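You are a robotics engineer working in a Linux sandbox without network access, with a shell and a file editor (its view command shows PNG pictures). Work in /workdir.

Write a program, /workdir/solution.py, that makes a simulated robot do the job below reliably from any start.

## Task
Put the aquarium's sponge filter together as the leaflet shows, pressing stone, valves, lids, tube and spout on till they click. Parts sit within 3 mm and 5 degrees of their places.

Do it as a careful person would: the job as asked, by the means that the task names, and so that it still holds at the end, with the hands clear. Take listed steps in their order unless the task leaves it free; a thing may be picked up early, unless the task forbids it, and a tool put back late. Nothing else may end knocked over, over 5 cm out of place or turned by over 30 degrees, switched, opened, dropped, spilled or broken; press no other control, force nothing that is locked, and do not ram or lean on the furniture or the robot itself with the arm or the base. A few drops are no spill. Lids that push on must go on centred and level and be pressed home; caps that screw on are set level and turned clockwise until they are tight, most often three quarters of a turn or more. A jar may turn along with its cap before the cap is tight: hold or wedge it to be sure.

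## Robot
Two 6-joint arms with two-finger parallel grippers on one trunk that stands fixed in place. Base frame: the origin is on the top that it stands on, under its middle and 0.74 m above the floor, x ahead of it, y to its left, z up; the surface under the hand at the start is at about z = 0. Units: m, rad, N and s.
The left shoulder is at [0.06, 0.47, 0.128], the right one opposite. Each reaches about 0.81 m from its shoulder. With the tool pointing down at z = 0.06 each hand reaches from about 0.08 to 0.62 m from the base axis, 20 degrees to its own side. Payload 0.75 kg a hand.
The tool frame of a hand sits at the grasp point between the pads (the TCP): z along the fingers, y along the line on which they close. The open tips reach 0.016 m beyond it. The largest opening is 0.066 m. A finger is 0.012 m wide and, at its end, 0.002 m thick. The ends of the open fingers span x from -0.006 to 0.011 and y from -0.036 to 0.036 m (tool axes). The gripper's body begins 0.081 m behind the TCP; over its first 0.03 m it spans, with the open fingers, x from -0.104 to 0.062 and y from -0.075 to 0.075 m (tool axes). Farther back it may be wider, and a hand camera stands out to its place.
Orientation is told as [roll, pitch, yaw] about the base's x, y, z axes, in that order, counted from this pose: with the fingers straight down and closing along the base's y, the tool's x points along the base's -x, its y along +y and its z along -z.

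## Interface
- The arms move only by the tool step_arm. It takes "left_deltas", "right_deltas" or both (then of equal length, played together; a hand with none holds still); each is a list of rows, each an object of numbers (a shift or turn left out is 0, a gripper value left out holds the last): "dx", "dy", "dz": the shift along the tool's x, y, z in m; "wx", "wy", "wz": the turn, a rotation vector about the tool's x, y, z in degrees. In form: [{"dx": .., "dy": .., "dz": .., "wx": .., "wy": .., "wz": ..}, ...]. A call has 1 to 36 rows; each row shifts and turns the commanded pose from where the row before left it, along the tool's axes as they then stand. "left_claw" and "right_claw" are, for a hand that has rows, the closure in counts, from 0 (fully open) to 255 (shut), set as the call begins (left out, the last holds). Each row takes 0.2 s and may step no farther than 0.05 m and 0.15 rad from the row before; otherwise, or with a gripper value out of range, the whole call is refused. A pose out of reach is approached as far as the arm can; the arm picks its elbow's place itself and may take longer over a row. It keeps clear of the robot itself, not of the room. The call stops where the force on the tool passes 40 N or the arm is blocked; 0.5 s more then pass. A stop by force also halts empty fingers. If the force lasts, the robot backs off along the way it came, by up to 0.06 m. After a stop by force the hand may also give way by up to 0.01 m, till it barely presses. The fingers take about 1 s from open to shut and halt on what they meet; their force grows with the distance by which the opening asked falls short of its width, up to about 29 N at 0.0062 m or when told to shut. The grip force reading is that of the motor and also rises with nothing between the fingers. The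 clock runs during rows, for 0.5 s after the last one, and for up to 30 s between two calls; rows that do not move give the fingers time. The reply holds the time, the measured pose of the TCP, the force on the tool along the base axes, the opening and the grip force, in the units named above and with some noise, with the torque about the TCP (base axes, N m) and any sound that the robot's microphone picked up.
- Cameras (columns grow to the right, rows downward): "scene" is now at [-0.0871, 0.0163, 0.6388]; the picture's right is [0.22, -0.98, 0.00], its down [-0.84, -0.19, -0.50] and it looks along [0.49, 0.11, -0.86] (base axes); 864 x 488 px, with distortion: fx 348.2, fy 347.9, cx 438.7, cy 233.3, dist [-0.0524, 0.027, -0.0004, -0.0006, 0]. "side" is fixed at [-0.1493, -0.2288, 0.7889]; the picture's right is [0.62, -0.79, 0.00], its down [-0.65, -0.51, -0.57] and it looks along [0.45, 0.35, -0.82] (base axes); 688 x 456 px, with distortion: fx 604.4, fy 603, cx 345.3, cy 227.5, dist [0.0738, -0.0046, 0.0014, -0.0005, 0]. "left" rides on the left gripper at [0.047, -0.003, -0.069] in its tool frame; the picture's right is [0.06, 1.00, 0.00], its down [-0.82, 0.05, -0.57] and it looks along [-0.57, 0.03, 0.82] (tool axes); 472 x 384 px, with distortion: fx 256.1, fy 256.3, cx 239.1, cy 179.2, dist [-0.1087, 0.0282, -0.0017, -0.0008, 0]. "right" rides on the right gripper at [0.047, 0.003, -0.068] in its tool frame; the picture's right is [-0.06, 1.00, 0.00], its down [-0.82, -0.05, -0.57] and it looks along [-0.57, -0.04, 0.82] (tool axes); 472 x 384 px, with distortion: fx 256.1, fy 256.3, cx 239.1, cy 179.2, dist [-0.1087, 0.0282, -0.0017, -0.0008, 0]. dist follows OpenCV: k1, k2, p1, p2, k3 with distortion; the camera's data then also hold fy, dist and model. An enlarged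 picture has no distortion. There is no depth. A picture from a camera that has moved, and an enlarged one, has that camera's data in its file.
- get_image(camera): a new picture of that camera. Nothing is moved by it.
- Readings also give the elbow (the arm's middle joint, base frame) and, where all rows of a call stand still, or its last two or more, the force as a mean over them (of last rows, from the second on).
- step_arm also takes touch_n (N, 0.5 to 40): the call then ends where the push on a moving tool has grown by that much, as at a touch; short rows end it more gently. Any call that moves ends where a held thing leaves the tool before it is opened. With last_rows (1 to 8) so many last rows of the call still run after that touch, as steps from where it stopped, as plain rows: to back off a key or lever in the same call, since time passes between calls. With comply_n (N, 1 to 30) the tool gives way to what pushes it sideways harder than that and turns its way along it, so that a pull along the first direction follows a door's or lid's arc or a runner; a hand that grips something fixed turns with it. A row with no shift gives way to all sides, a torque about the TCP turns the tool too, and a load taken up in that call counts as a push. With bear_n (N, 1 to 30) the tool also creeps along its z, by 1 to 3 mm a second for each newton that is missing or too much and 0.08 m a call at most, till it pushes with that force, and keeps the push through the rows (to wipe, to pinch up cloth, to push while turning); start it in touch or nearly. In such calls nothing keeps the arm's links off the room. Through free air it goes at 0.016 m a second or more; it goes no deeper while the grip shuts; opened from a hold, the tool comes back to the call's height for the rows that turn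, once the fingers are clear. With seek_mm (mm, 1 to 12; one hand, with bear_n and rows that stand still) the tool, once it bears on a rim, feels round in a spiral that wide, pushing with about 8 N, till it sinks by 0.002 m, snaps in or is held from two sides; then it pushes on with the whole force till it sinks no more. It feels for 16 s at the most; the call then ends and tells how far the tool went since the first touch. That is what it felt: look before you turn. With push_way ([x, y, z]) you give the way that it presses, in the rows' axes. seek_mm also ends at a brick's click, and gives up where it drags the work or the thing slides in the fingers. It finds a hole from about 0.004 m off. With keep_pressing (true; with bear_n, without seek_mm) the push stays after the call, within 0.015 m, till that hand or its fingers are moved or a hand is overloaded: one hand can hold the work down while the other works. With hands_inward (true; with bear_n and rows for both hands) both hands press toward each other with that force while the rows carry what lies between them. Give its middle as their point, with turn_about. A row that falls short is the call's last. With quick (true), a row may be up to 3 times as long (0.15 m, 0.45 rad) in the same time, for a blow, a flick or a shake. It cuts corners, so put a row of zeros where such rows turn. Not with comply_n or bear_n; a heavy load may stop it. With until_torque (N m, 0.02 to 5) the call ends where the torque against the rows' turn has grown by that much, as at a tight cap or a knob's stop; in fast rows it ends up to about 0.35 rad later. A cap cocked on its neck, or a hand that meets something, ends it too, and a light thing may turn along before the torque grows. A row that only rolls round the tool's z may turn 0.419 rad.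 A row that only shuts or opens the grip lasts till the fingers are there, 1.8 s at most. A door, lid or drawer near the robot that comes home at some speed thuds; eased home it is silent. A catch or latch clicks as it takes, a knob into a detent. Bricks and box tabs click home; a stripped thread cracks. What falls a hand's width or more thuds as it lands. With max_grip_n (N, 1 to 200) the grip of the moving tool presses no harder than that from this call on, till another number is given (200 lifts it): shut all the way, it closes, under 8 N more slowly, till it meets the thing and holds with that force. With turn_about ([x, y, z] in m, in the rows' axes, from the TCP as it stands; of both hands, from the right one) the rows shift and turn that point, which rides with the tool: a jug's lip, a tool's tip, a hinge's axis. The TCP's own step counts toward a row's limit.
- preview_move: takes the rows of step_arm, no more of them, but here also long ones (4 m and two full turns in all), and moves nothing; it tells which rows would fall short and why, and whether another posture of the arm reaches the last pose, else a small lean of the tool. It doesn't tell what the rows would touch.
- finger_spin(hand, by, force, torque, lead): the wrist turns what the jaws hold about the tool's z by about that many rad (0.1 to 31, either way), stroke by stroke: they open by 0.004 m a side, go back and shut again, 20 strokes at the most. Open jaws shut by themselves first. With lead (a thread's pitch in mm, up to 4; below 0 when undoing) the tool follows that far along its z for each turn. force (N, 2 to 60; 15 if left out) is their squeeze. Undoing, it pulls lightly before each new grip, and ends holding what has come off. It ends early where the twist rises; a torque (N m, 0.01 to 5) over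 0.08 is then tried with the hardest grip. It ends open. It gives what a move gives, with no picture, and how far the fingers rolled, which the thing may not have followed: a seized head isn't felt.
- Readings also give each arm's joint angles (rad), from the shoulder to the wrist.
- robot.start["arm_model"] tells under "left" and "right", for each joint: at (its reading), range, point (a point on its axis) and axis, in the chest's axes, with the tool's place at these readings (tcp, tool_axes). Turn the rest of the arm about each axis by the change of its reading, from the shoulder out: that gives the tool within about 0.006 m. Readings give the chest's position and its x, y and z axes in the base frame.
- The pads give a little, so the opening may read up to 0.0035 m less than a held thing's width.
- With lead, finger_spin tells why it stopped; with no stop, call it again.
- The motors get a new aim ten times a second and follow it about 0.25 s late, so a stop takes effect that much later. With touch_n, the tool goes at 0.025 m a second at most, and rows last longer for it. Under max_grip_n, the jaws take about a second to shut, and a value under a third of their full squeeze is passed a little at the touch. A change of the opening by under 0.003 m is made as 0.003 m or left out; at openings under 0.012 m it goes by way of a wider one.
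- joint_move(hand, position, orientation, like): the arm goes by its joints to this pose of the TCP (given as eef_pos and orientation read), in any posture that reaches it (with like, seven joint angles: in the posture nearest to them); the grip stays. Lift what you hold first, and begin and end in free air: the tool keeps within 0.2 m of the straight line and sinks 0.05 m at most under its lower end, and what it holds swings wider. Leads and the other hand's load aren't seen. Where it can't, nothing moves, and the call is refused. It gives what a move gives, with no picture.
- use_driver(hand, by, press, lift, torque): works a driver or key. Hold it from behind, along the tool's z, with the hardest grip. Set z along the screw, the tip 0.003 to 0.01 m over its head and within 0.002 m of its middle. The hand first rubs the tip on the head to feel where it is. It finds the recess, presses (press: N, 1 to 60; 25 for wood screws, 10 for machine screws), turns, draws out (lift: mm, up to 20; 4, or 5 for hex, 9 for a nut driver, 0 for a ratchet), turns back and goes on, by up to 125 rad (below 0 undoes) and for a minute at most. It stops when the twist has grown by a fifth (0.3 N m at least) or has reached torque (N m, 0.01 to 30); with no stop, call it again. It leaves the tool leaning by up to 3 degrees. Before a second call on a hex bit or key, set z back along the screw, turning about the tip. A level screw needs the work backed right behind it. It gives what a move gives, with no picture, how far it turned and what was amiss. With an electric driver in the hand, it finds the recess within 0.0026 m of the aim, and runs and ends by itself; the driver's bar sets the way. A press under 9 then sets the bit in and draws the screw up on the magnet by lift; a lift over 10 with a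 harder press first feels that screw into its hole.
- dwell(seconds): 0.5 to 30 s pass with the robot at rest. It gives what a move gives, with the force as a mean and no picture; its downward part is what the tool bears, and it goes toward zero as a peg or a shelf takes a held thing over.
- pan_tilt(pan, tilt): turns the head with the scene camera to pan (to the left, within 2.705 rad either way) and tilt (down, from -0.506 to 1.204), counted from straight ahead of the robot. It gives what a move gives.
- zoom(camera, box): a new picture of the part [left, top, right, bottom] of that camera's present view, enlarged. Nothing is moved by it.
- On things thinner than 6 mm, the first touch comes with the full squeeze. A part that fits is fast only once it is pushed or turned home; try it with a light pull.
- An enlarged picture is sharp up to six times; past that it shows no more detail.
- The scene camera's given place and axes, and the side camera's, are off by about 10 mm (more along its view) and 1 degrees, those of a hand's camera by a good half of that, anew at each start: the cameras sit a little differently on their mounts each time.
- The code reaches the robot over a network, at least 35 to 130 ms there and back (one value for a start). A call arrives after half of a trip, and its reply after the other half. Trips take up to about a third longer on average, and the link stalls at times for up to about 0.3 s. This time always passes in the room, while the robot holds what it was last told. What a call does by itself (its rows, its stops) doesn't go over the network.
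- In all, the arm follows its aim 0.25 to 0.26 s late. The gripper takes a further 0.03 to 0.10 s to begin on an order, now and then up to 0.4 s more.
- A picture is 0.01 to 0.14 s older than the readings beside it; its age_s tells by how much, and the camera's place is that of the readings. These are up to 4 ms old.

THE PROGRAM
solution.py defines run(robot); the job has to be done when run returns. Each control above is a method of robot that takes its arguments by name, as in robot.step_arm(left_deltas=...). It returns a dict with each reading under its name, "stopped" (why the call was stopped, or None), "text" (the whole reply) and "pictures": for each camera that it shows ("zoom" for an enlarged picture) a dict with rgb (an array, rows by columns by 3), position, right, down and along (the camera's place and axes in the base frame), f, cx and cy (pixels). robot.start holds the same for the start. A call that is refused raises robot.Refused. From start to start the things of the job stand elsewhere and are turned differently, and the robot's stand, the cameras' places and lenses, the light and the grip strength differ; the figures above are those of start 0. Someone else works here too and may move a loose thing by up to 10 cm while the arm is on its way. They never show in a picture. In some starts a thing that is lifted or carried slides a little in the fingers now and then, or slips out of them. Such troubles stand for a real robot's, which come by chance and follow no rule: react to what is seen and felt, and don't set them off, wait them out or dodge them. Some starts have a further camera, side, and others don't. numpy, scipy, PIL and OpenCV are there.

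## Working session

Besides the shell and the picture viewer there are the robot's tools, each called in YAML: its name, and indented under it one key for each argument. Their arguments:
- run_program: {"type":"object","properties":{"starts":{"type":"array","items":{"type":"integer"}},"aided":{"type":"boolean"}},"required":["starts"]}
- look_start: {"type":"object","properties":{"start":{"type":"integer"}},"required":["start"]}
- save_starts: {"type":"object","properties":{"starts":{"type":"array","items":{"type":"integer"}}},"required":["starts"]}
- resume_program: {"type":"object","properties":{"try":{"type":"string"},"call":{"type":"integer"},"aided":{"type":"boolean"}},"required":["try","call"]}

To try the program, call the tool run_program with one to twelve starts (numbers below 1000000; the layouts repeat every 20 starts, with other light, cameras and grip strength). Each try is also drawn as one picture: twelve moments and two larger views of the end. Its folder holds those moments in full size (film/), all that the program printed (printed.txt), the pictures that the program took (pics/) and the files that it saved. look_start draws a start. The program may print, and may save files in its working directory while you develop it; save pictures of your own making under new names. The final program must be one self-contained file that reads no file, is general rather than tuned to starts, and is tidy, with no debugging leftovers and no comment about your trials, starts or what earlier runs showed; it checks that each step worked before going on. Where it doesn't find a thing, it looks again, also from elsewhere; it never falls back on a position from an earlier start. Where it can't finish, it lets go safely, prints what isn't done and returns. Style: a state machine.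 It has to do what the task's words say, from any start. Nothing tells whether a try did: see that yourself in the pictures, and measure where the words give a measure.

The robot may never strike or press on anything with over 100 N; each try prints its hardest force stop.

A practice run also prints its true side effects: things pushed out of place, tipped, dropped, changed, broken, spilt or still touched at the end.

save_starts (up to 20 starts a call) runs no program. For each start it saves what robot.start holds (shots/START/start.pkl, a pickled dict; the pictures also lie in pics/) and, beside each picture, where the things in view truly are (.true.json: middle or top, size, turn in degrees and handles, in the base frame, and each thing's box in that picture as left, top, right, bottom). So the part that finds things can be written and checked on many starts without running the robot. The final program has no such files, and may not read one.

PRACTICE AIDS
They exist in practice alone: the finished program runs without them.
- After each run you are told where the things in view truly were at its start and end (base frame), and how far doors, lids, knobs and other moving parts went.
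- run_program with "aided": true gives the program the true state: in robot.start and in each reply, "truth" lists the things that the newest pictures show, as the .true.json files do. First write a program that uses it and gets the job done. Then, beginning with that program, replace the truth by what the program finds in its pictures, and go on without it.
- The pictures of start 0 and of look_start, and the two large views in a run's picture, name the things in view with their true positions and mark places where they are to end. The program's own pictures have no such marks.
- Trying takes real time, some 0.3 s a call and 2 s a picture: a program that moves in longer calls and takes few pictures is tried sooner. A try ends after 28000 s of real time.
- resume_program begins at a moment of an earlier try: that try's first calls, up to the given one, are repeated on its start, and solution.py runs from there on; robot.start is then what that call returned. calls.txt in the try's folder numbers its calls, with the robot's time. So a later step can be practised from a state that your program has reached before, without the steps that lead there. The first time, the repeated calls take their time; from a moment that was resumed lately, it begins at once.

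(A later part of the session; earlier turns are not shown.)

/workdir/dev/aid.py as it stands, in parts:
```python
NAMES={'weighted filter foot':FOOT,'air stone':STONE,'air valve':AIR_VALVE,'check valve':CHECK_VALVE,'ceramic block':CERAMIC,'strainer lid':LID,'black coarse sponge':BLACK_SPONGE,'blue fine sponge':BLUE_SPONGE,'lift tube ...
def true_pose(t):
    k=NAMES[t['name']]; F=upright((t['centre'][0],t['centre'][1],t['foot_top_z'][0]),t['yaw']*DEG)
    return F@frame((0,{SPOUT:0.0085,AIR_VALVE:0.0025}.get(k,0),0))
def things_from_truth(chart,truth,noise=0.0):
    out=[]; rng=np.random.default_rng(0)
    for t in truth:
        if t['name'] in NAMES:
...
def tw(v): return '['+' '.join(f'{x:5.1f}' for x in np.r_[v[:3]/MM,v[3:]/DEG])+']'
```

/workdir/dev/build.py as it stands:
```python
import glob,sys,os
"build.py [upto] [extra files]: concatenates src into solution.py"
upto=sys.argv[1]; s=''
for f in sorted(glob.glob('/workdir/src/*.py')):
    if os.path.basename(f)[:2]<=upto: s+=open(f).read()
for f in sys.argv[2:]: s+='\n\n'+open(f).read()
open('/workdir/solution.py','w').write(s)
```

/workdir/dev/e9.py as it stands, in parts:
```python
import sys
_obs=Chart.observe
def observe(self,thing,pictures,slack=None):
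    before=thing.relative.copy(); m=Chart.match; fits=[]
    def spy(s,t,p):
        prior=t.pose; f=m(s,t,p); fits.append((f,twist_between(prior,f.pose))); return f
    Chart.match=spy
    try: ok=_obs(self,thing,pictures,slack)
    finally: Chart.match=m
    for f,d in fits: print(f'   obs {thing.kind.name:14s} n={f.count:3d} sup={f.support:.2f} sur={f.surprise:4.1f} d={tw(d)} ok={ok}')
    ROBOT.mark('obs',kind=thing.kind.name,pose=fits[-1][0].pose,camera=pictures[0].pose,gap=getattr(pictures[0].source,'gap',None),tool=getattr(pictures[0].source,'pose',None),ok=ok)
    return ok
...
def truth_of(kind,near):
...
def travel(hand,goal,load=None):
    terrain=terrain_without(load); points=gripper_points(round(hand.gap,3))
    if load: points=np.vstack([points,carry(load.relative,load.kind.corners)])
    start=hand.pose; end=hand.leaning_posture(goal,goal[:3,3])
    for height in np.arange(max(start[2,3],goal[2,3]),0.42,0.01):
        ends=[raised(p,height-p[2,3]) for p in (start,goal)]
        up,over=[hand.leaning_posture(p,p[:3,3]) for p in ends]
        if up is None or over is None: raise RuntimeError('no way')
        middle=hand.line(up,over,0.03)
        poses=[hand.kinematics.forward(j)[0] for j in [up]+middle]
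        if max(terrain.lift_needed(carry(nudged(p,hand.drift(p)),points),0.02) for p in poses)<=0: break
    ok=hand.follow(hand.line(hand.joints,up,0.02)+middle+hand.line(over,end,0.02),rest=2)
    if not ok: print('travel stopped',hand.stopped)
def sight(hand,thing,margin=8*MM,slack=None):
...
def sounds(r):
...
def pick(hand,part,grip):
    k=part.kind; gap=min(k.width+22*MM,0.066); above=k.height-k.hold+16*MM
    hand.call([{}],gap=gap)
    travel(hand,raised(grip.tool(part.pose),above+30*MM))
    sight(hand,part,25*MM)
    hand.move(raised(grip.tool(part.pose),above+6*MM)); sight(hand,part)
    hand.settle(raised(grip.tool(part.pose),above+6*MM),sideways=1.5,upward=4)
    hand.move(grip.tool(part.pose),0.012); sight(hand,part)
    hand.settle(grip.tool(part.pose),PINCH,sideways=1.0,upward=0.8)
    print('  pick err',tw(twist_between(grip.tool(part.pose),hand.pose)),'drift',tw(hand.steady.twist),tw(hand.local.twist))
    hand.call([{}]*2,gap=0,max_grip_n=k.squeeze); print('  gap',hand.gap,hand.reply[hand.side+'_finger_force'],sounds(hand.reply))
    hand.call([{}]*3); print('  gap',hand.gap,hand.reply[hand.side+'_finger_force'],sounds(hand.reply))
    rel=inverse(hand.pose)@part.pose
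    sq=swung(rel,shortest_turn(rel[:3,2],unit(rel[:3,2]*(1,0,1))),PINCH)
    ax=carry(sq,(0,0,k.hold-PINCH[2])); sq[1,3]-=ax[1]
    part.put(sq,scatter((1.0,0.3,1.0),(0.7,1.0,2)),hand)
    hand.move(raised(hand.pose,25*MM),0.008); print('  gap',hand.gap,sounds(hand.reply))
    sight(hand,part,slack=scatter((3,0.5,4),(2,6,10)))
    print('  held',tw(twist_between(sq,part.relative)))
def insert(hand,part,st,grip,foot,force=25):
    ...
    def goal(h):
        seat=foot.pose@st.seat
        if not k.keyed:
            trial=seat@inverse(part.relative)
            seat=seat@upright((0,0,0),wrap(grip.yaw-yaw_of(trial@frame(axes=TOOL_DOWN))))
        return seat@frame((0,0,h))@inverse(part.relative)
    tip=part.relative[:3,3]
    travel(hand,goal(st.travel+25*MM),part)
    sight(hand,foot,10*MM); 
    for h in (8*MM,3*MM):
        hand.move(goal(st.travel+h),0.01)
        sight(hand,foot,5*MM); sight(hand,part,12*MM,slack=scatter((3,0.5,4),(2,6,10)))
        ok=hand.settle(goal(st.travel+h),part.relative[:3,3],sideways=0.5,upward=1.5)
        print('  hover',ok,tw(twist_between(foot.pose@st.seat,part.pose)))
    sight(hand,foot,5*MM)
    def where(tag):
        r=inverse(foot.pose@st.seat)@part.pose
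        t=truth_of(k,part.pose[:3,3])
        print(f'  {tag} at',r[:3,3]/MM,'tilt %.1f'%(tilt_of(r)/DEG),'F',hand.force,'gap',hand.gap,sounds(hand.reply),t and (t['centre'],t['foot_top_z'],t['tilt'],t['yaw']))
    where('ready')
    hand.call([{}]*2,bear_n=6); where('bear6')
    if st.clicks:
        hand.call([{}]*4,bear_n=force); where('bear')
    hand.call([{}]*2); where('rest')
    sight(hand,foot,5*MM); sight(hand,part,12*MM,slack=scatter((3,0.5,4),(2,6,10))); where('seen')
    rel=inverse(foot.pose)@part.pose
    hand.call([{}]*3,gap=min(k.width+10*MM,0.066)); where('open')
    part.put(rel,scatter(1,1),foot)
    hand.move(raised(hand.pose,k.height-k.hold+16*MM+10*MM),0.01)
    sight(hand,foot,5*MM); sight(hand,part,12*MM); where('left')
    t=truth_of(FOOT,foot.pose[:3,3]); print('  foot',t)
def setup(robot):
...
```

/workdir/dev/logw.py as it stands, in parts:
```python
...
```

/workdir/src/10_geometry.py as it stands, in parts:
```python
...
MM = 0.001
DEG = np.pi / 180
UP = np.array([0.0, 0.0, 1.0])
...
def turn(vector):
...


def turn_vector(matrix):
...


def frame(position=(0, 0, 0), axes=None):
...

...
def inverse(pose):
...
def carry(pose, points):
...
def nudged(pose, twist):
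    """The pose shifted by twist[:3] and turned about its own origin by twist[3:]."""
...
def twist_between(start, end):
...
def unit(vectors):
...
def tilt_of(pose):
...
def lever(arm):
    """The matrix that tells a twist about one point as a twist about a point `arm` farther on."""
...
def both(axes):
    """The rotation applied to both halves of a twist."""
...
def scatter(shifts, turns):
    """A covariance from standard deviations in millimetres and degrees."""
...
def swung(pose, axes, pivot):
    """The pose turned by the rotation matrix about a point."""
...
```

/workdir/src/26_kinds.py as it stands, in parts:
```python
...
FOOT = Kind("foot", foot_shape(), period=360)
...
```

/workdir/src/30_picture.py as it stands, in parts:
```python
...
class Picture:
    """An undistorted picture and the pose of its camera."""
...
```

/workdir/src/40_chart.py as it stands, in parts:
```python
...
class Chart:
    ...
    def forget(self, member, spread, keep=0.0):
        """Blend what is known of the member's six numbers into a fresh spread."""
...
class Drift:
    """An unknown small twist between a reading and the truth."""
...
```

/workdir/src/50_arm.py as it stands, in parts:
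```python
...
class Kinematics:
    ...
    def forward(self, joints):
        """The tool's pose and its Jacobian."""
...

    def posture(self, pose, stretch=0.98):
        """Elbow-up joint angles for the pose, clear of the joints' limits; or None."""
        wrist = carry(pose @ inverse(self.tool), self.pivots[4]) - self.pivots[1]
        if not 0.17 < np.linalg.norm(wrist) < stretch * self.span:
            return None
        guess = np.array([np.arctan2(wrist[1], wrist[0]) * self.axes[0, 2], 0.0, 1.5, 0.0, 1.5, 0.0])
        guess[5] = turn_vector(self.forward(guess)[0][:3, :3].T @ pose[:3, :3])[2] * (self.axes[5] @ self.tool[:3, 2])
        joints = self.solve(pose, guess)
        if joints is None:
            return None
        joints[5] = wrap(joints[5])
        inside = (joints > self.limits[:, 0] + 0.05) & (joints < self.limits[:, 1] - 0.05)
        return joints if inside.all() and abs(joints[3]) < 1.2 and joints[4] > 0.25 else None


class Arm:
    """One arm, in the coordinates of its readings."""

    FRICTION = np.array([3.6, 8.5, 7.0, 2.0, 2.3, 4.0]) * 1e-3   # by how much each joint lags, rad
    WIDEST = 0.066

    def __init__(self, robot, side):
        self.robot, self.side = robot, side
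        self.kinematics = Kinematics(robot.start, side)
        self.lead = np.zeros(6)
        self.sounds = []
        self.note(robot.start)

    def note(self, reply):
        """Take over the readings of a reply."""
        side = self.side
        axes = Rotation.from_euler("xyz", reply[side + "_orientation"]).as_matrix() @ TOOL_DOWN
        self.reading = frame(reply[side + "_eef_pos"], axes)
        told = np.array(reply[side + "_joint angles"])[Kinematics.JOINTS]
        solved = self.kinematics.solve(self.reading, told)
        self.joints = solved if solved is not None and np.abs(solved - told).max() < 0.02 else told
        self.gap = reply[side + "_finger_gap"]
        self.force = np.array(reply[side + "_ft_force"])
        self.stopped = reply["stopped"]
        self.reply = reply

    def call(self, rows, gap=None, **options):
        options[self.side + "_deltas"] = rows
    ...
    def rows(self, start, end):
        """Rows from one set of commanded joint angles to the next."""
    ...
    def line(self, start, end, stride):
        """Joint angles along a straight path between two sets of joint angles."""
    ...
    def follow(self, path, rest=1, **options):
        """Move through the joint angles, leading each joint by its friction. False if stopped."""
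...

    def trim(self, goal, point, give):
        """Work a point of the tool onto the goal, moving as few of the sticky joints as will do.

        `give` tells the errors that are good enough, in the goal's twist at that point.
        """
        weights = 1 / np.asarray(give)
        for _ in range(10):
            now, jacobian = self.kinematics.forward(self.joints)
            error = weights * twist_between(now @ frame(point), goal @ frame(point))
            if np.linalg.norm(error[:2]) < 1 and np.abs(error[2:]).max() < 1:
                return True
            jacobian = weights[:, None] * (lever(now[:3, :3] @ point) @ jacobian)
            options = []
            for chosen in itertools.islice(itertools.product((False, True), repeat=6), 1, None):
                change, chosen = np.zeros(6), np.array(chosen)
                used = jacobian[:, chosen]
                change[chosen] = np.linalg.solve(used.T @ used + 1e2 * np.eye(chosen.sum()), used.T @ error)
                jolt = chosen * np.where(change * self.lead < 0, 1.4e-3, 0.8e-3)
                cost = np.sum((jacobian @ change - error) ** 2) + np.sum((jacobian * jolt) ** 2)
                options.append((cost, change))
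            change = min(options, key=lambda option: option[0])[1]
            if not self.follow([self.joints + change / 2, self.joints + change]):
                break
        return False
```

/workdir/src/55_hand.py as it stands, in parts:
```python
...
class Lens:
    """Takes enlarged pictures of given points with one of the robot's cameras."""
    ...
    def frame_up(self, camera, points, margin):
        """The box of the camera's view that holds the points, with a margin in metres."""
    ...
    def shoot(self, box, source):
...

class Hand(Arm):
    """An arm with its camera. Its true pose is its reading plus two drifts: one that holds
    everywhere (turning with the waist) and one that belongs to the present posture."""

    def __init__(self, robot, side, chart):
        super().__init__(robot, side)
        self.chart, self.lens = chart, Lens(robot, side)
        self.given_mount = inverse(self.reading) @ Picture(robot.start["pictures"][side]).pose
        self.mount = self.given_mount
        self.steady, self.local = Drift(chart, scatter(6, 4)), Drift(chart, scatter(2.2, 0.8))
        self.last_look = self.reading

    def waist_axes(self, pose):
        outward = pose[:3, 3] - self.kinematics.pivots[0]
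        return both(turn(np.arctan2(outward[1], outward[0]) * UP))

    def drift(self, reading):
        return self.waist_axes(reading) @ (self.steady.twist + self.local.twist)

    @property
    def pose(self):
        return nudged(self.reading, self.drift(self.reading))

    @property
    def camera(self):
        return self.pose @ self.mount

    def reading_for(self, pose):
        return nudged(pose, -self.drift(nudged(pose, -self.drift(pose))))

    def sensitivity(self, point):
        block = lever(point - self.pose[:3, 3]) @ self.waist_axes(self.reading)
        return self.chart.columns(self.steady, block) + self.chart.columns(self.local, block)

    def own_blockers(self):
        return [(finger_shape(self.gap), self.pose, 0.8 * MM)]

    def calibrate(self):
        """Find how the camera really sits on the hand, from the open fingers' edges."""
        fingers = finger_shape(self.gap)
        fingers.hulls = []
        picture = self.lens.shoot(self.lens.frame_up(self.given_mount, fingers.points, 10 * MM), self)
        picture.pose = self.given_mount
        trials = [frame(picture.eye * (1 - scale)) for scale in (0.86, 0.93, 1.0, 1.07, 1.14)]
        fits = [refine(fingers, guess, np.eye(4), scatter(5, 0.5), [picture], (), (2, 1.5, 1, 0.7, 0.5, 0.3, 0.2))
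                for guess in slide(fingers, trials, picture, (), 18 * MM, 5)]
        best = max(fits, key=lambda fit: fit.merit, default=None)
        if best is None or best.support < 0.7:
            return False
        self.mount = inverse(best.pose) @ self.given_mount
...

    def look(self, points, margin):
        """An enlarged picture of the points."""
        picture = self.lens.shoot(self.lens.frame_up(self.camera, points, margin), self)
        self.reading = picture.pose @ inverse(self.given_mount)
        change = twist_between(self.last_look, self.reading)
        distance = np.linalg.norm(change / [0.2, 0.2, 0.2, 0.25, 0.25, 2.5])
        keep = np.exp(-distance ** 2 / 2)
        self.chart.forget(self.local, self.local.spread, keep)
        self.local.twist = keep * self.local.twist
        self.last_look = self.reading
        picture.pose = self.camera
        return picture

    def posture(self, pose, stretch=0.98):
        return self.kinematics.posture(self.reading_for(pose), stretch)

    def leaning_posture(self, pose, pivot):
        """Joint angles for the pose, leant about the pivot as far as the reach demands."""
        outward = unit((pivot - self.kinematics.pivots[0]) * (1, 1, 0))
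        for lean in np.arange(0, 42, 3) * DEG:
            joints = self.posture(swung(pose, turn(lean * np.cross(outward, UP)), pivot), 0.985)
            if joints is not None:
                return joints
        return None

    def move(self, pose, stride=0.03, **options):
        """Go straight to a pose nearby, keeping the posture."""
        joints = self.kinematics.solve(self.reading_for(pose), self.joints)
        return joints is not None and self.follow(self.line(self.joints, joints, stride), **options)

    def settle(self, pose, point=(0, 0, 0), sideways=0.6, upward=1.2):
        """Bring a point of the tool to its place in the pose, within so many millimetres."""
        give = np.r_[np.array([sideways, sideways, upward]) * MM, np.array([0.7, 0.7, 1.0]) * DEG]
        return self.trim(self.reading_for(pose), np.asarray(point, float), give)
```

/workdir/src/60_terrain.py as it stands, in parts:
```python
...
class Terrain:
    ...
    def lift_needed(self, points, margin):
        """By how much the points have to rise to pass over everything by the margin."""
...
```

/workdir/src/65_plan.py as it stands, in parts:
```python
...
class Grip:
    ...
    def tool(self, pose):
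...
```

```bash
cd /workdir && python3 - <<'E'
s=open('/workdir/src/55_hand.py').read()
a=s.index("class Hand(Arm)"); b=s.index("    def own_blockers")
s=s[:a]+'''class Hand(Arm):
    """An arm with its camera. Its true pose is its reading plus three drifts: errors of the
    joints' zeros, a twist that turns with the waist, and one that belongs to the present posture."""

    MIDDLE_POSTURE = np.array([0.0, 0.1, 1.7, 0.0, 1.35, 0.0])

    def __init__(self, robot, side, chart):
        super().__init__(robot, side)
        self.chart, self.lens = chart, Lens(robot, side)
        self.given_mount = inverse(self.reading) @ Picture(robot.start["pictures"][side]).pose
        self.mount = self.given_mount
        self.zeros = Drift(chart, np.diag((np.array([1, 1.2, 1.2, 3.5, 2, 3.5]) * DEG) ** 2))
        self.steady, self.local = Drift(chart, scatter(7, 1.5)), Drift(chart, scatter(1.6, 0.5))
        self.middle_shifts = self.kinematics.forward(self.MIDDLE_POSTURE)[1] * np.c_[[1, 1, 1, 0, 0, 0]]
        self.last_look = self.reading

    def drift_effects(self, joints):
        """How the joints' zeros, and how the other two drifts, move the tool in this posture."""
        waist = both(turn(self.kinematics.axes[0] * joints[0]))
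        return self.kinematics.forward(joints)[1] - waist @ self.middle_shifts, waist

    def drift(self, joints):
        by_zeros, waist = self.drift_effects(joints)
        return by_zeros @ self.zeros.twist + waist @ (self.steady.twist + self.local.twist)

    def pose_at(self, joints):
        return nudged(self.kinematics.forward(joints)[0], self.drift(joints))

    @property
    def pose(self):
        return nudged(self.reading, self.drift(self.joints))

    @property
    def camera(self):
        return self.pose @ self.mount

    def sensitivity(self, point):
        by_zeros, waist = (lever(point - self.pose[:3, 3]) @ part for part in self.drift_effects(self.joints))
        columns = self.chart.columns
        return columns(self.zeros, by_zeros) + columns(self.steady, waist) + columns(self.local, waist)

'''+s[b:]
a=s.index("    def look(self")
s=s[:a]+'''    def look(self, points, margin):
        """An enlarged picture of the points."""
        picture = self.lens.shoot(self.lens.frame_up(self.camera, points, margin), self)
        self.stand_at(picture.pose @ inverse(self.given_mount), self.joints)
        change = twist_between(self.last_look, self.reading)
        keep = np.exp(-np.linalg.norm(change / [0.3, 0.3, 0.3, 1.0, 1.0, 6.0]))
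        self.chart.forget(self.local, self.local.spread, keep)
        self.local.twist = keep * self.local.twist
        self.last_look = self.reading
        picture.pose = self.camera
        return picture

    def solve(self, pose, near=None):
        """Joint angles that truly give the pose, in the same posture; or None."""
        joints = self.joints if near is None else near
        for _ in range(3):
            if joints is not None:
                joints = self.kinematics.solve(nudged(pose, -self.drift(joints)), joints)
        return joints

    def posture(self, pose, stretch=0.98):
        """Workable joint angles that truly give the pose; or None."""
        joints = self.kinematics.guess(pose)
        for _ in range(2):
            if joints is not None:
                joints = self.kinematics.posture(nudged(pose, -self.drift(joints)), stretch)
        return joints

    def leaning_posture(self, pose, pivot):
        """Joint angles for the pose, leant about the pivot as far as the reach demands."""
        outward = unit((pivot - self.kinematics.pivots[0]) * (1, 1, 0))
        for lean in np.arange(0, 42, 3) * DEG:
            joints = self.posture(swung(pose, turn(lean * np.cross(outward, UP)), pivot), 0.985)
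            if joints is not None:
                return joints
        return None

    def move(self, pose, stride=0.03, **options):
        """Go straight to a pose nearby, keeping the posture."""
        joints = self.solve(pose)
        return joints is not None and self.follow(self.line(self.joints, joints, stride), **options)

    def settle(self, pose, point=(0, 0, 0), sideways=0.6, upward=1.2):
        """Bring a point of the tool to its place in the pose, within so many millimetres."""
        give = np.r_[np.array([sideways, sideways, upward]) * MM, np.array([0.7, 0.7, 1.0]) * DEG]
        joints = self.solve(pose)
        return joints is not None and self.trim(self.kinematics.forward(joints)[0], np.asarray(point, float), give)
'''
open('/workdir/src/55_hand.py','w').write(s)

s=open('/workdir/src/50_arm.py').read()
a=s.index("    def posture(self"); b=s.index("        if joints is None:\n            return None\n        joints[5]")
s=s[:a]+'''    def wrist(self, pose):
        """The middle of the wrist, from the shoulder."""
        return carry(pose @ inverse(self.tool), self.pivots[4]) - self.pivots[1]

    def guess(self, pose):
        """Rough elbow-up joint angles for the pose."""
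        wrist = self.wrist(pose)
        joints = np.array([np.arctan2(wrist[1], wrist[0]) * self.axes[0, 2], 0.0, 1.5, 0.0, 1.5, 0.0])
        roll = turn_vector(self.forward(joints)[0][:3, :3].T @ pose[:3, :3])[2]
        joints[5] = roll * (self.axes[5] @ self.tool[:3, 2])
        return joints

    def posture(self, pose, stretch=0.98):
        """Elbow-up joint angles for the pose, clear of the joints' limits; or None."""
        if not 0.17 < np.linalg.norm(self.wrist(pose)) < stretch * self.span:
            return None
        joints = self.solve(pose, self.guess(pose))
'''+s[b:]
s=s.replace('''    WIDEST = 0.066
''','''    STIFFNESS = np.array([43, 265, 227, 10.4, 37, 10.4])         # N m a rad
    WIDEST = 0.066
''')
s=s.replace('''        self.reading = frame(reply[side + "_eef_pos"], axes)
        told = np.array(reply[side + "_joint angles"])[Kinematics.JOINTS]
        solved = self.kinematics.solve(self.reading, told)
        self.joints = solved if solved is not None and np.abs(solved - told).max() < 0.02 else told
''','''        self.stand_at(frame(reply[side + "_eef_pos"], axes), np.array(reply[side + "_joint angles"])[Kinematics.JOINTS])
''')
s=s.replace('''        self.reply = reply

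''','''        self.clicks += "snap" in reply["text"] or "click" in reply["text"]
        self.reply = reply

    def stand_at(self, reading, near):
        solved = self.kinematics.solve(reading, near)
        joints = solved if solved is not None and np.abs(solved - near).max() < 0.02 else near
        self.reading, self.joints = reading, joints

''')
s=s.replace("self.sounds = []","self.clicks = 0")
s=s.replace('''    def trim(self''','''    def bear(self, joints, force, rows=2, rest=1):
        """Aim at the joint angles, and past them by what it takes to press straight down so hard."""
        pose, jacobian = self.kinematics.forward(joints)
        sinking = np.linalg.solve(jacobian, np.r_[-UP, 0, 0, 0])
        to_wrist = self.kinematics.wrist(pose) + self.kinematics.pivots[1] - pose[:3, 3]
        torques = (lever(to_wrist) @ jacobian)[2] * -force
        drag = np.clip(sinking * 2, -1, 1) * self.FRICTION * (force > 0)
        start, aim = self.joints + self.lead, joints + drag + torques / self.STIFFNESS
        stages = np.linspace(start, aim, rows + 1)
        self.call([row for pair in zip(stages, stages[1:]) for row in self.rows(*pair)] + [{}] * rest)
        self.lead = np.zeros(6) if self.stopped else aim - self.joints
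        return not self.stopped

    def trim(self''')
open('/workdir/src/50_arm.py','w').write(s)

s=open('/workdir/dev/e9.py').read()
s=s.replace("""        poses=[hand.kinematics.forward(j)[0] for j in [up]+middle]
        if max(terrain.lift_needed(carry(nudged(p,hand.drift(p)),points),0.02) for p in poses)<=0: break""","""        if max(terrain.lift_needed(carry(hand.pose_at(j),points),0.02) for j in [up]+middle)<=0: break""")
s=s.replace("tool=getattr(pictures[0].source,'pose',None)","mount=getattr(pictures[0].source,'mount',None),held=thing.carrier is pictures[0].source")
s=s.replace("tw(hand.steady.twist),tw(hand.local.twist)","hand.zeros.twist/DEG,tw(hand.steady.twist),tw(hand.local.twist)")
s=s.replace("print(f'   obs","VERB and print(f'   obs").replace("import sys","import sys\nVERB=True")
a=s.index("    for h in (8*MM,3*MM):"); b=s.index("    rel=inverse(foot.pose)@part.pose")
s=s[:a]+'''    SL=scatter((3,0.5,4),(2,6,10))
    def where(tag):
        r=inverse(foot.pose@st.seat)@part.pose
        t=truth_of(k,part.pose[:3,3])
        print(f'  {tag} at',r[:3,3]/MM,'tilt %.1f'%(tilt_of(r)/DEG),'F',hand.force,'gap',hand.gap,sounds(hand.reply),t and (t['centre'],t['foot_top_z'][0],t['tilt'],t['yaw']))
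        return r[:3,3]
    hand.move(goal(st.travel+8*MM),0.01)
    sight(hand,foot,5*MM); sight(hand,part,12*MM,slack=SL)
    for attempt in range(4):
        for i in range(3):
            ok=hand.settle(goal(st.travel+4*MM),part.relative[:3,3],sideways=0.4,upward=1.2)
            sight(hand,foot,5*MM)
            r=where('ready')
            if np.linalg.norm(r[:2])<0.55*MM: break
        h=r[2]; stalls=0
        while stalls<2 and h>-8*MM and not hand.stopped:
            hand.bear(hand.solve(goal(h-(3*MM if h>st.travel-6*MM or h<8*MM else 7*MM))),0.5)
            r=where('down'); stalls=stalls+1 if h-r[2]<0.7*MM else 0; h=r[2]
        if h<st.travel-1.5*MM or attempt==3: break
        hand.bear(hand.joints,0); hand.move(goal(st.travel+4*MM),0.003); sight(hand,part,12*MM,slack=SL)
    c=hand.clicks
    for f in (4,8,12,16,20,24,28) if st.clicks else (3,6):
        hand.bear(hand.solve(goal(h)),f); h=where(f'press{f}')[2]
        if hand.clicks>c: break
    hand.bear(hand.joints,0,rows=3); where('unload')
    sight(hand,foot,5*MM); sight(hand,part,12*MM,slack=SL); where('seen')
'''+s[b:]
s=s.replace("t=truth_of(FOOT,foot.pose[:3,3]); print('  foot',t)","t=truth_of(FOOT,foot.pose[:3,3]); print('  foot',t and (t['centre'],t['yaw']))")
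open('/workdir/dev/e10.py','w').write(s)
E
python3 dev/build.py 69 dev/logw.py dev/aid.py dev/e10.py && python3 -c "import solution"
```

```text
(no output)
```

run_program:
  starts: [0]
  aided: true

```text
start 0: the program ran to its end; ended at 525 s after 476 calls; force stops 0; side effects: none; picture: runs/010_start0/film.png
truly, at the start (base frame, m): weighted filter foot middle [0.22, 0.1, 0.019], turned -10.0 degrees; ceramic block middle [0.374, 0.174, 0.018], turned 22.0 degrees; black coarse sponge middle [0.362, 0.347, 0.037], turned -90.0 degrees; ceramic block middle [0.306, -0.028, 0.022], turned -86.0 degrees; blue fine sponge middle [0.366, -0.075, 0.037], turned -86.0 degrees; strainer lid middle [0.312, 0.413, 0.052], turned -90.0 degrees; strainer lid middle [0.32, -0.144, 0.052], turned -86.0 degrees; air stone middle [0.24, 0.417, 0.019], turned -90.0 degrees; lift tube middle [0.242, -0.05, 0.074], turned -86.0 degrees; outlet spout middle [0.239, -0.131, 0.028], turned -86.0 degrees; air valve middle [0.237, 0.355, 0.021], turned -90.0 degrees; check valve middle [0.24, 0.293, 0.023], turned -90.0 degrees; rinsing tray middle [0.305, -0.086, 0.011], turned -86.0 degrees; filter leaflet middle [0.635, 0.16, 0.133], turned -93.0 degrees; small parts tray middle [0.3, 0.355, 0.006], turned -90.0 degrees
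truly, at the end (base frame, m): weighted filter foot middle [0.22, 0.1, 0.019], turned -10.0 degrees; ceramic block middle [0.167, 0.109, 0.03], turned 6.0 degrees; black coarse sponge middle [0.167, 0.11, 0.086], turned -149.0 degrees; ceramic block middle [0.306, -0.028, 0.022], turned -86.0 degrees; blue fine sponge middle [0.366, -0.075, 0.037], turned -86.0 degrees; strainer lid middle [0.167, 0.109, 0.078], turned -149.0 degrees; strainer lid middle [0.32, -0.144, 0.052], turned -86.0 degrees; air stone middle [0.22, 0.1, 0.042], turned -110.0 degrees; lift tube middle [0.242, -0.05, 0.074], turned -86.0 degrees; outlet spout middle [0.239, -0.131, 0.028], turned -86.0 degrees; air valve middle [0.214, 0.065, 0.041], turned -9.0 degrees; check valve middle [0.214, 0.067, 0.069], turned -74.0 degrees; green soccer jersey middle [0.153, 0.826, 0.032], its own corners (two of the hem, then the upper outer ends) [[0.161, 0.808, 0.021], [0.167, 0.829, 0.001], [0.093, 0.845, 0.001], [0.257, 0.85, 0.007]], the middle of its top edge [0.156, 0.888, 0.001], 19% lying open; small parts tray middle [0.3, 0.355, 0.006], turned -90.0 degrees
 3.8] gap 0.0466 [] ([0.167, 0.109, 0.129], 0.096, 0, -149.0)
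  down at [-1.78  2.69 33.34] tilt 0.3 F [ 0.9 -2.3  6.6] gap 0.0466 [] ([0.167, 0.109, 0.123], 0.09, 0, -149.0)
  down at [-1.85  2.9  26.76] tilt 0.2 F [ 2.  -1.8  6. ] gap 0.0466 [] ([0.167, 0.109, 0.116], 0.084, 0, -149.0)
  down at [-1.51  2.85 20.94] tilt 0.4 F [-0.5 -2.   5.1] gap 0.0466 [] ([0.167, 0.109, 0.111], 0.078, 0, -149.0)
  down at [-1.79  2.63 13.63] tilt 0.7 F [ 0.7 -1.1  4.5] gap 0.0466 [] ([0.167, 0.109, 0.103], 0.07, 0, -149.0)
  down at [-1.8   2.7   6.57] tilt 0.7 F [-0.2 -0.8  5.5] gap 0.0466 [] ([0.167, 0.109, 0.096], 0.064, 0, -149.0)
  down at [-1.46  2.49  3.7 ] tilt 0.7 F [ 1.1 -0.9  4.9] gap 0.0466 [] ([0.167, 0.109, 0.093], 0.061, 0, -149.0)
  down at [-1.71  2.91  0.76] tilt 0.5 F [ 2.3 -3.3  3.6] gap 0.0466 [] ([0.167, 0.109, 0.09], 0.058, 0, -149.0)
  down at [-1.68  2.92 -2.04] tilt 0.3 F [ 1.9 -4.7  5.4] gap 0.047 [] ([0.167, 0.109, 0.087], 0.055, 0, -149.0)
  down at [-1.45  2.64 -4.02] tilt 0.3 F [ 0.3 -1.4  6.6] gap 0.0466 [] ([0.167, 0.109, 0.086], 0.053, 0, -149.0)
  down at [-1.43  2.55 -4.11] tilt 0.3 F [ 1.  -1.6  9.2] gap 0.0466 [] ([0.167, 0.109, 0.086], 0.053, 0, -149.0)
  down at [-1.49  2.39 -4.28] tilt 0.1 F [ 0.2 -0.1  8.3] gap 0.0466 [] ([0.167, 0.109, 0.086], 0.053, 0, -149.0)
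  press3 at [-1.53  2.54 -4.38] tilt 0.2 F [0.  3.2 4.4] gap 0.0466 [] ([0.167, 0.109, 0.086], 0.053, 0, -149.0)
  press6 at [-1.62  2.57 -4.68] tilt 0.1 F [ 2.  -6.3 11.1] gap 0.0466 [] ([0.167, 0.109, 0.086], 0.053, 0, -149.0)
  unload at [-1.77  3.25 -4.79] tilt 0.3 F [ 2.9 -9.9 -0.7] gap 0.0481 [] ([0.167, 0.11, 0.086], 0.053, 0, -149.0)
   obs foot           n=385 sup=0.77 sur= 1.2 d=[  0.1  -0.2   0.2  -0.3   0.1  -0.2] ok=True
   obs black sponge   n=111 sup=0.36 sur= 4.0 d=[ -0.3  -1.5  -0.6   0.7   0.5   0.0] ok=True
   obs black sponge   n=119 sup=0.51 sur= 3.3 d=[  0.4  -2.9   5.7  -0.7  -0.2   0.8] ok=True
  seen at [-0.06  0.33  0.34] tilt 0.3 F [ 2.9 -9.9 -0.7] gap 0.0481 [] ([0.167, 0.11, 0.086], 0.053, 0, -149.0)
  open at [-1.08  0.97  0.32] tilt 0.2 F [ 0.9 -4.8 -0.9] gap 0.0599 [] ([0.167, 0.11, 0.086], 0.053, 0, -149.0)
   obs foot           n=456 sup=0.68 sur= 0.6 d=[  0.1   0.1  -0.3  -0.1   0.1   0.0] ok=True
   obs black sponge   n=173 sup=0.50 sur=10.2 d=[ -0.3   2.7   2.5   0.2  -0.1  -0.2] ok=True
  left at [-0.65  2.52  1.93] tilt 0.4 F [-0.1 -0.2 -4.5] gap 0.0599 [] ([0.167, 0.11, 0.086], 0.053, 0, -149.0)
  foot ([0.22, 0.1, 0.019], -10.0)
```

```bash
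cd /workdir && grep -v "   obs" runs/010_start0/printed.txt | sed -e 's/ \+/ /g; s/gap 0\.0//; s/\[\] //; s/tilt /t/' | cut -c1-125 | head -118
```

```text
True True
===== air stone
 yaws -45.0 -75.0 -0.15335906501725102 -4.877578904434921
 pick err [ 0.1 -0.0 0.4 0.2 0.1 0.2] drift [-0.55 -1.01 0.09 5.75 0.62 -0.55] [ -3.7 -4.5 4.0 -1.4 0.5 0.1] [ 0.0 -0.4 -0.2 
 129 29.1 []
 129 28.8 []
 129 []
 held [ -0.2 0.0 0.2 0.0 0.1 0.0]
 ready at [ 0.36 -0.03 12.95] t0.2 F [-3.2 9.3 0.3] 129 ([0.221, 0.099, 0.051], 0.036, 0, -119.0)
 down at [ 1.68 -1. 10.7 ] t0.3 F [ 0.8 -2. 5.9] 129 ([0.222, 0.098, 0.049], 0.034, 1, -119.0)
 down at [ 1.78 -0.98 10.7 ] t0.3 F [0.1 1.5 8.7] 129 ([0.222, 0.098, 0.049], 0.034, 1, -119.0)
 down at [ 1.78 -0.98 10.7 ] t0.3 F [0.1 1.6 9.7] 129 ([0.222, 0.098, 0.049], 0.034, 1, -119.0)
 ready at [-0.02 0.77 12.36] t0.3 F [-3.1 9.7 -0.5] 126 ([0.22, 0.1, 0.051], 0.036, 1, -120.0)
 ready at [ 0.23 1.28 13.1 ] t0.7 F [-0.8 5.8 -0.3] 126 ([0.221, 0.1, 0.051], 0.036, 1, -120.0)
 ready at [ 0.27 0.29 13.63] t0.5 F [ 0.1 -1. -2.1] 126 ([0.22, 0.099, 0.052], 0.037, 1, -119.0)
 down at [-0.05 -0.99 10.86] t0.4 F [ 3.1 -7.1 7. ] 126 ([0.221, 0.098, 0.049], 0.034, 1, -119.0)
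 down at [-0.05 -1. 10.96] t0.4 F [0.6 0.2 7.9] 126 ([0.221, 0.098, 0.049], 0.034, 1, -119.0)
 down at [-0.01 -1.04 10.96] t0.5 F [ 1. -0.6 9. ] 126 ([0.221, 0.098, 0.049], 0.034, 1, -119.0)
 ready at [ 0.59 0.04 13.96] t0.5 F [ 2.9 -6.4 -2.9] 126 ([0.221, 0.099, 0.052], 0.037, 1, -119.0)
 ready at [-1.55 0.48 11.38] t0.9 F [-2.7 5.4 -0.4] 126 ([0.219, 0.1, 0.05], 0.035, 1, -119.0)
 ready at [ 0.32 0.11 14.23] t0.3 F [ 1.4 -1.8 -4.3] 126 ([0.221, 0.099, 0.052], 0.037, 0, -119.0)
 down at [ 1.58 -0.36 12.4 ] t0.4 F [ 1.6 -1.9 4.6] 126 ([0.222, 0.099, 0.051], 0.035, 1, -119.0)
 down at [ 1.32 0.2 10.8 ] t0.4 F [ 1.9 -1.5 4.9] 126 ([0.222, 0.099, 0.049], 0.034, 1, -119.0)
 down at [ 1.37 0.21 10.78] t0.5 F [ 0.4 -0.2 7.4] 126 ([0.222, 0.099, 0.049], 0.034, 1, -119.0)
 down at [ 1.37 0.21 10.78] t0.5 F [0.6 0.3 6.3] 126 ([0.222, 0.099, 0.049], 0.034, 1, -119.0)
 ready at [ 0.49 0.61 14.32] t0.4 F [ 0.9 -0.4 -2.5] 126 ([0.221, 0.099, 0.053], 0.038, 1, -119.0)
 ready at [-0.42 1.63 14.19] t0.8 F [-1.2 -0.7 -4.4] 126 ([0.22, 0.1, 0.053], 0.037, 1, -119.0)
 ready at [ 1.54 1.39 14.68] t0.6 F [-1.2 5.4 0.4] 126 ([0.222, 0.1, 0.053], 0.038, 1, -118.0)
 down at [ 0.76 1.33 11.18] t0.5 F [ 2. -1.8 3.1] 126 ([0.222, 0.1, 0.049], 0.034, 1, -118.0)
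 down at [ 0.78 1.23 10.98] t0.5 F [ 0.7 -0.6 11.8] 126 ([0.222, 0.1, 0.049], 0.034, 1, -118.0)
 down at [ 0.87 1.01 10.99] t0.4 F [ 1.2 -3.1 12.7] 126 ([0.222, 0.1, 0.049], 0.034, 1, -118.0)
 press4 at [ 0.87 1.12 10.93] t0.3 F [ 0.8 -2.1 9.2] 126 ([0.222, 0.1, 0.049], 0.034, 1, -118.0)
 press8 at [ 0.87 1.12 10.93] t0.3 F [ 0.8 -0.7 11.2] 126 ([0.222, 0.1, 0.049], 0.034, 1, -118.0)
 press12 at [ 0.82 1.05 11.03] t0.4 F [-0.7 2.4 13.9] 126 ([0.222, 0.1, 0.049], 0.034, 1, -118.0)
 press16 at [ 0.79 1.15 11.03] t0.4 F [ 0.1 0.5 18.3] 126 ([0.222, 0.1, 0.049], 0.034, 1, -118.0)
 press20 at [0.78 1.4 9.28] t0.2 F [-0.6 1.8 19.9] 129 ([0.222, 0.1, 0.049], 0.034, 1, -118.0)
 press24 at [0.34 2.27 5.4 ] t0.3 F [ 2.7 -5.8 22.3] 129 ([0.222, 0.1, 0.049], 0.034, 1, -118.0)
 press28 at [0.48 2.19 4.6 ] t0.3 F [ 0.5 -1.2 29.6] 129 ([0.222, 0.1, 0.049], 0.034, 1, -118.0)
 unload at [1.43 2.52 4.7 ] t0.6 F [0.6 0.6 0.3] 129 ([0.222, 0.1, 0.049], 0.034, 1, -118.0)
 seen at [ 1.97 1.16 10.28] t0.6 F [0.6 0.6 0.3] 129 ([0.222, 0.1, 0.049], 0.034, 1, -118.0)
 open at [ 1.23 0.73 10.55] t0.6 F [-0.8 -1.7 -0.4] 237 ([0.226, 0.099, 0.048], 0.031, 14, -117.0)
 left at [-0.11 0.89 11.09] t1.2 F [ 0. 0.1 -5.3] 237 ([0.22, 0.1, 0.042], 0.027, 0, -110.0)
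 foot ([0.22, 0.1, 0.019], -10.0)
===== air valve
 yaws 0.0 78.95984807528653 -0.0978166301357084 -3.3762966116955866
 pick err [ 0.2 0.1 0.7 0.1 -0.1 -0.2] drift [-0.68 -1.19 0.15 5.5 0.67 -0.12] [ -3.9 -5.0 4.5 -1.7 0.4 0.2] [ -0.2 -0.3 0.1 
 118 29.1 []
 118 29.0 []
 118 []
 held [ -0.5 0.0 -0.7 -0.1 0.1 -0.0]
 ready at [-0.51 -0.89 13.38] t0.5 F [ 1.9 -1.3 -0.4] 118 ([0.214, 0.065, 0.053], 0.035, 1, -10.0)
 ready at [-0.41 -1.31 12.09] t0.6 F [ 1.2 -4.3 -4.3] 118 ([0.214, 0.065, 0.051], 0.034, 1, -10.0)
 ready at [-1.46 -0.19 12.65] t0.7 F [-1.4 7.8 1.4] 118 ([0.213, 0.066, 0.052], 0.034, 2, -9.0)
 down at [-0.67 -0.01 8.58] t0.4 F [ 1.3 -4.1 4.2] 118 ([0.213, 0.065, 0.048], 0.03, 1, -10.0)
 down at [-0.44 0.05 5.61] t0.5 F [ 0.4 -3.3 4.1] 118 ([0.213, 0.065, 0.045], 0.027, 1, -9.0)
 down at [ 0.19 -0.11 3.25] t0.5 F [ 0.4 -2.5 6.5] 118 ([0.214, 0.065, 0.042], 0.025, 1, -9.0)
 down at [ 0.27 -0.17 3.12] t0.6 F [ 0.6 -2.2 9.3] 118 ([0.214, 0.065, 0.042], 0.025, 1, -9.0)
 down at [ 0.55 -0.48 3.15] t0.7 F [-0.1 -1.7 10.8] 118 ([0.214, 0.064, 0.042], 0.025, 1, -9.0)
 press4 at [0.16 0.21 3.21] t0.4 F [-0.5 4.8 7.1] 118 ([0.214, 0.065, 0.042], 0.025, 1, -9.0)
 press8 at [0.11 0.17 3.14] t0.4 F [-1.5 2.6 10.4] 118 ([0.214, 0.065, 0.042], 0.025, 1, -9.0)
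 press12 at [ 0.14 -0.47 2.25] t0.5 F [ 1.7 -3.1 16.4] 118 ['heard: snap'] ([0.214, 0.065, 0.041], 0.024, 1, -9.0)
 unload at [ 0.12 -0.43 2.08] t0.6 F [ 1.5 -6.9 1.4] 118 ([0.214, 0.065, 0.041], 0.024, 0, -9.0)
 seen at [-0.09 -1.66 2.04] t0.7 F [ 1.5 -6.9 1.4] 118 ([0.214, 0.065, 0.041], 0.024, 0, -9.0)
 open at [-0.31 0.19 1.36] t0.6 F [ 1.8 -5.9 0.1] 229 ([0.214, 0.065, 0.041], 0.024, 0, -9.0)
 left at [-0.07 -1.4 2.87] t0.6 F [-0.3 0.5 -6.2] 229 ([0.214, 0.065, 0.041], 0.024, 0, -9.0)
 foot ([0.22, 0.1, 0.019], -10.0)
===== check valve
 yaws -90.0 -75.0 -0.20321786569596828 -2.879739600613282
 pick err [ -0.2 0.4 -0.4 0.1 -0.1 -0.1] drift [-0.93 -1.35 0.44 5.63 0.54 -0.87] [ -4.0 -5.4 4.4 -1.3 0.6 0.2] [ -0.7 0.1 -0
 118 28.6 []
 118 28.8 []
 118 []
 held [ 0.2 0.0 0.5 -0.2 -0.3 -0.0]
 ready at [ 0.96 -0.05 13.52] t0.2 F [ 2.6 -8.4 -2. ] 118 ([0.216, 0.066, 0.08], 0.061, 1, -74.0)
 ready at [ 0.78 0.21 13.8 ] t0.4 F [ 1.9 -5.5 -2.3] 118 ([0.215, 0.067, 0.08], 0.061, 0, -74.0)
 ready at [ 0.62 0.29 12.22] t0.1 F [-4. 10.5 -0.9] 118 ([0.215, 0.067, 0.078], 0.059, 1, -74.0)
 down at [-0.28 -2.14 11.03] t0.4 F [ 2.1 -3.1 6.2] 118 ([0.215, 0.065, 0.077], 0.058, 0, -74.0)
 down at [-0.33 -2.2 11.12] t0.5 F [ 2.9 -6.8 10.6] 118 ([0.215, 0.065, 0.077], 0.058, 0, -74.0)
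 down at [-0.33 -2.2 11.12] t0.5 F [ 1.7 -6.5 9.9] 118 ([0.215, 0.065, 0.077], 0.058, 0, -74.0)
 ready at [ 0.74 0.11 12.67] t0.2 F [ 4.1 -11.9 -1. ] 118 ([0.215, 0.066, 0.079], 0.06, 1, -75.0)
 ready at [ 0.19 0.17 12.43] t0.2 F [ 3.8 -11.3 -1. ] 118 ([0.215, 0.067, 0.078], 0.06, 0, -74.0)
 down at [-0.4 0.13 9.83] t0.2 F [-0.9 2.2 1.9] 118 ([0.215, 0.066, 0.076], 0.057, 0, -74.0)
 down at [-0.66 0.46 8.54] t0.1 F [ 1.4 -2. 4.1] 118 ([0.215, 0.067, 0.075], 0.056, 1, -74.0)
 down at [-0.95 0.74 6.75] t0.2 F [ 1.7 -1.6 4.5] 118 ([0.214, 0.067, 0.073], 0.054, 0, -74.0)
 down at [-0.86 0.51 4.86] t0.2 F [0.6 0.3 3.6] 118 ([0.214, 0.067, 0.071], 0.052, 1, -74.0)
 down at [-0.7 0.23 4.17] t0.2 F [ 1.8 -2.3 7.3] 118 ([0.215, 0.067, 0.07], 0.051, 0, -74.0)
 down at [-0.64 0.1 4.06] t0.2 F [ 2.3 -4.8 8.1] 118 ([0.215, 0.067, 0.07], 0.051, 0, -74.0)
 press4 at [-0.95 0.65 4.05] t0.2 F [ 1.4 -1.7 5.1] 118 ([0.214, 0.067, 0.07], 0.051, 0, -74.0)
 press8 at [-1.26 1.21 3.93] t0.2 F [ 2.6 -7.3 11.4] 118 ([0.214, 0.068, 0.07], 0.051, 0, -74.0)
 press12 at [-1.37 1.21 3.86] t0.3 F [ 2. -6.7 13.6] 118 ([0.214, 0.068, 0.07], 0.051, 0, -74.0)
 press16 at [-0.97 1.02 3.24] t0.3 F [ 2.1 -2.6 15.3] 118 ['heard: snap'] ([0.214, 0.067, 0.069], 0.05, 0, -74.0)
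 unload at [-1.16 1.11 3.12] t0.4 F [ 4.4 -9.9 -3.8] 118 ([0.214, 0.068, 0.069], 0.05, 0, -74.0)
 seen at [-0.51 1.02 3.02] t0.4 F [ 4.4 -9.9 -3.8] 118 ([0.214, 0.068, 0.069], 0.05, 0, -74.0)
 open at [-2.38 1.76 3.4 ] t0.2 F [ 3.1 -4.8 -1.8] 229 ([0.214, 0.067, 0.069], 0.05, 0, -74.0)
 left at [-0.38 1.19 3.6 ] t0.4 F [-0.8 0. -4.9] 229 ([0.214, 0.067, 0.069], 0.05, 0, -74.0)
 foot ([0.22, 0.1, 0.019], -10.0)
===== ceramic block
 yaws -45.0 -59.99999999999999 -0.002189912227182411 -7.837177350449636
 pick err [ -0.7 0.5 -0.6 0.2 -0.2 0.4] drift [-0.98 -1.29 0.4 5.65 0.63 -0.67] [ -4.0 -4.9 4.1 -1.3 0.5 0.3] [ 0.0 -0.1 -1.5
 381 28.7 []
 381 29.1 []
 381 []
 held [ -0.6 -0.0 -0.5 0.1 -0.1 0.0]
 ready at [ 0.01 -0.26 30.43] t0.6 F [ 2.2 -9.5 -1.6] 381 ([0.166, 0.108, 0.059], 0.041, 0, 6.0)
 down at [ 1.24 1.39 26.97] t0.3 F [ 0.7 -1.2 3.9] 381 ([0.168, 0.109, 0.055], 0.037, 0, 7.0)
 down at [ 0.53 1.05 24.19] t0.4 F [ 0.4 -0.8 3.7] 381 ([0.167, 0.109, 0.052], 0.034, 0, 6.0)
 down at [ 0.44 1.09 21.82] t0.3 F [-0.1 -0.4 3.9] 381 ([0.167, 0.109, 0.05], 0.032, 0, 7.0)
 down at [ 0.19 1.34 19.23] t0.3 F [ 1.2 -1.9 4. ] 381 ([0.167, 0.109, 0.047], 0.029, 1, 7.0)
 down at [-0.22 1.51 12.22] t0.2 F [-0.1 2.1 3.4] 381 ([0.167, 0.11, 0.04], 0.022, 1, 7.0)
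 down at [0.13 1.53 6.06] t0.2 F [ 0.3 -1.4 2.8] 381 ([0.167, 0.11, 0.034], 0.016, 1, 7.0)
 down at [0.16 1.42 3.28] t0.2 F [ 0.9 -2.7 3.3] 381 ([0.167, 0.109, 0.031], 0.013, 1, 7.0)
 down at [0.13 1.31 2.19] t0.2 F [1.2 0.8 8.8] 381 ([0.167, 0.109, 0.03], 0.012, 1, 7.0)
 down at [0.25 1.23 2.09] t0.2 F [ 1.8 -3.1 13.2] 381 ([0.167, 0.109, 0.03], 0.012, 1, 6.0)
 down at [0.34 0.91 2.09] t0.2 F [ 0.9 -2.9 12.4] 381 ([0.167, 0.109, 0.03], 0.012, 1, 6.0)
 press3 at [0.35 0.72 1.98] t0.2 F [ 1.6 -6.1 7.8] 381 ([0.167, 0.109, 0.03], 0.012, 0, 6.0)
 press6 at [0.41 0.77 2.06] t0.3 F [-0.8 0.1 9.3] 381 ([0.167, 0.109, 0.03], 0.012, 0, 6.0)
 unload at [0.41 0.77 1.96] t0.3 F [ 1.1 -7.5 1.3] 381 ([0.167, 0.109, 0.03], 0.012, 0, 6.0)
 seen at [0.44 0.65 1.6 ] t0.3 F [ 1.1 -7.5 1.3] 381 ([0.167, 0.109, 0.03], 0.012, 0, 6.0)
```

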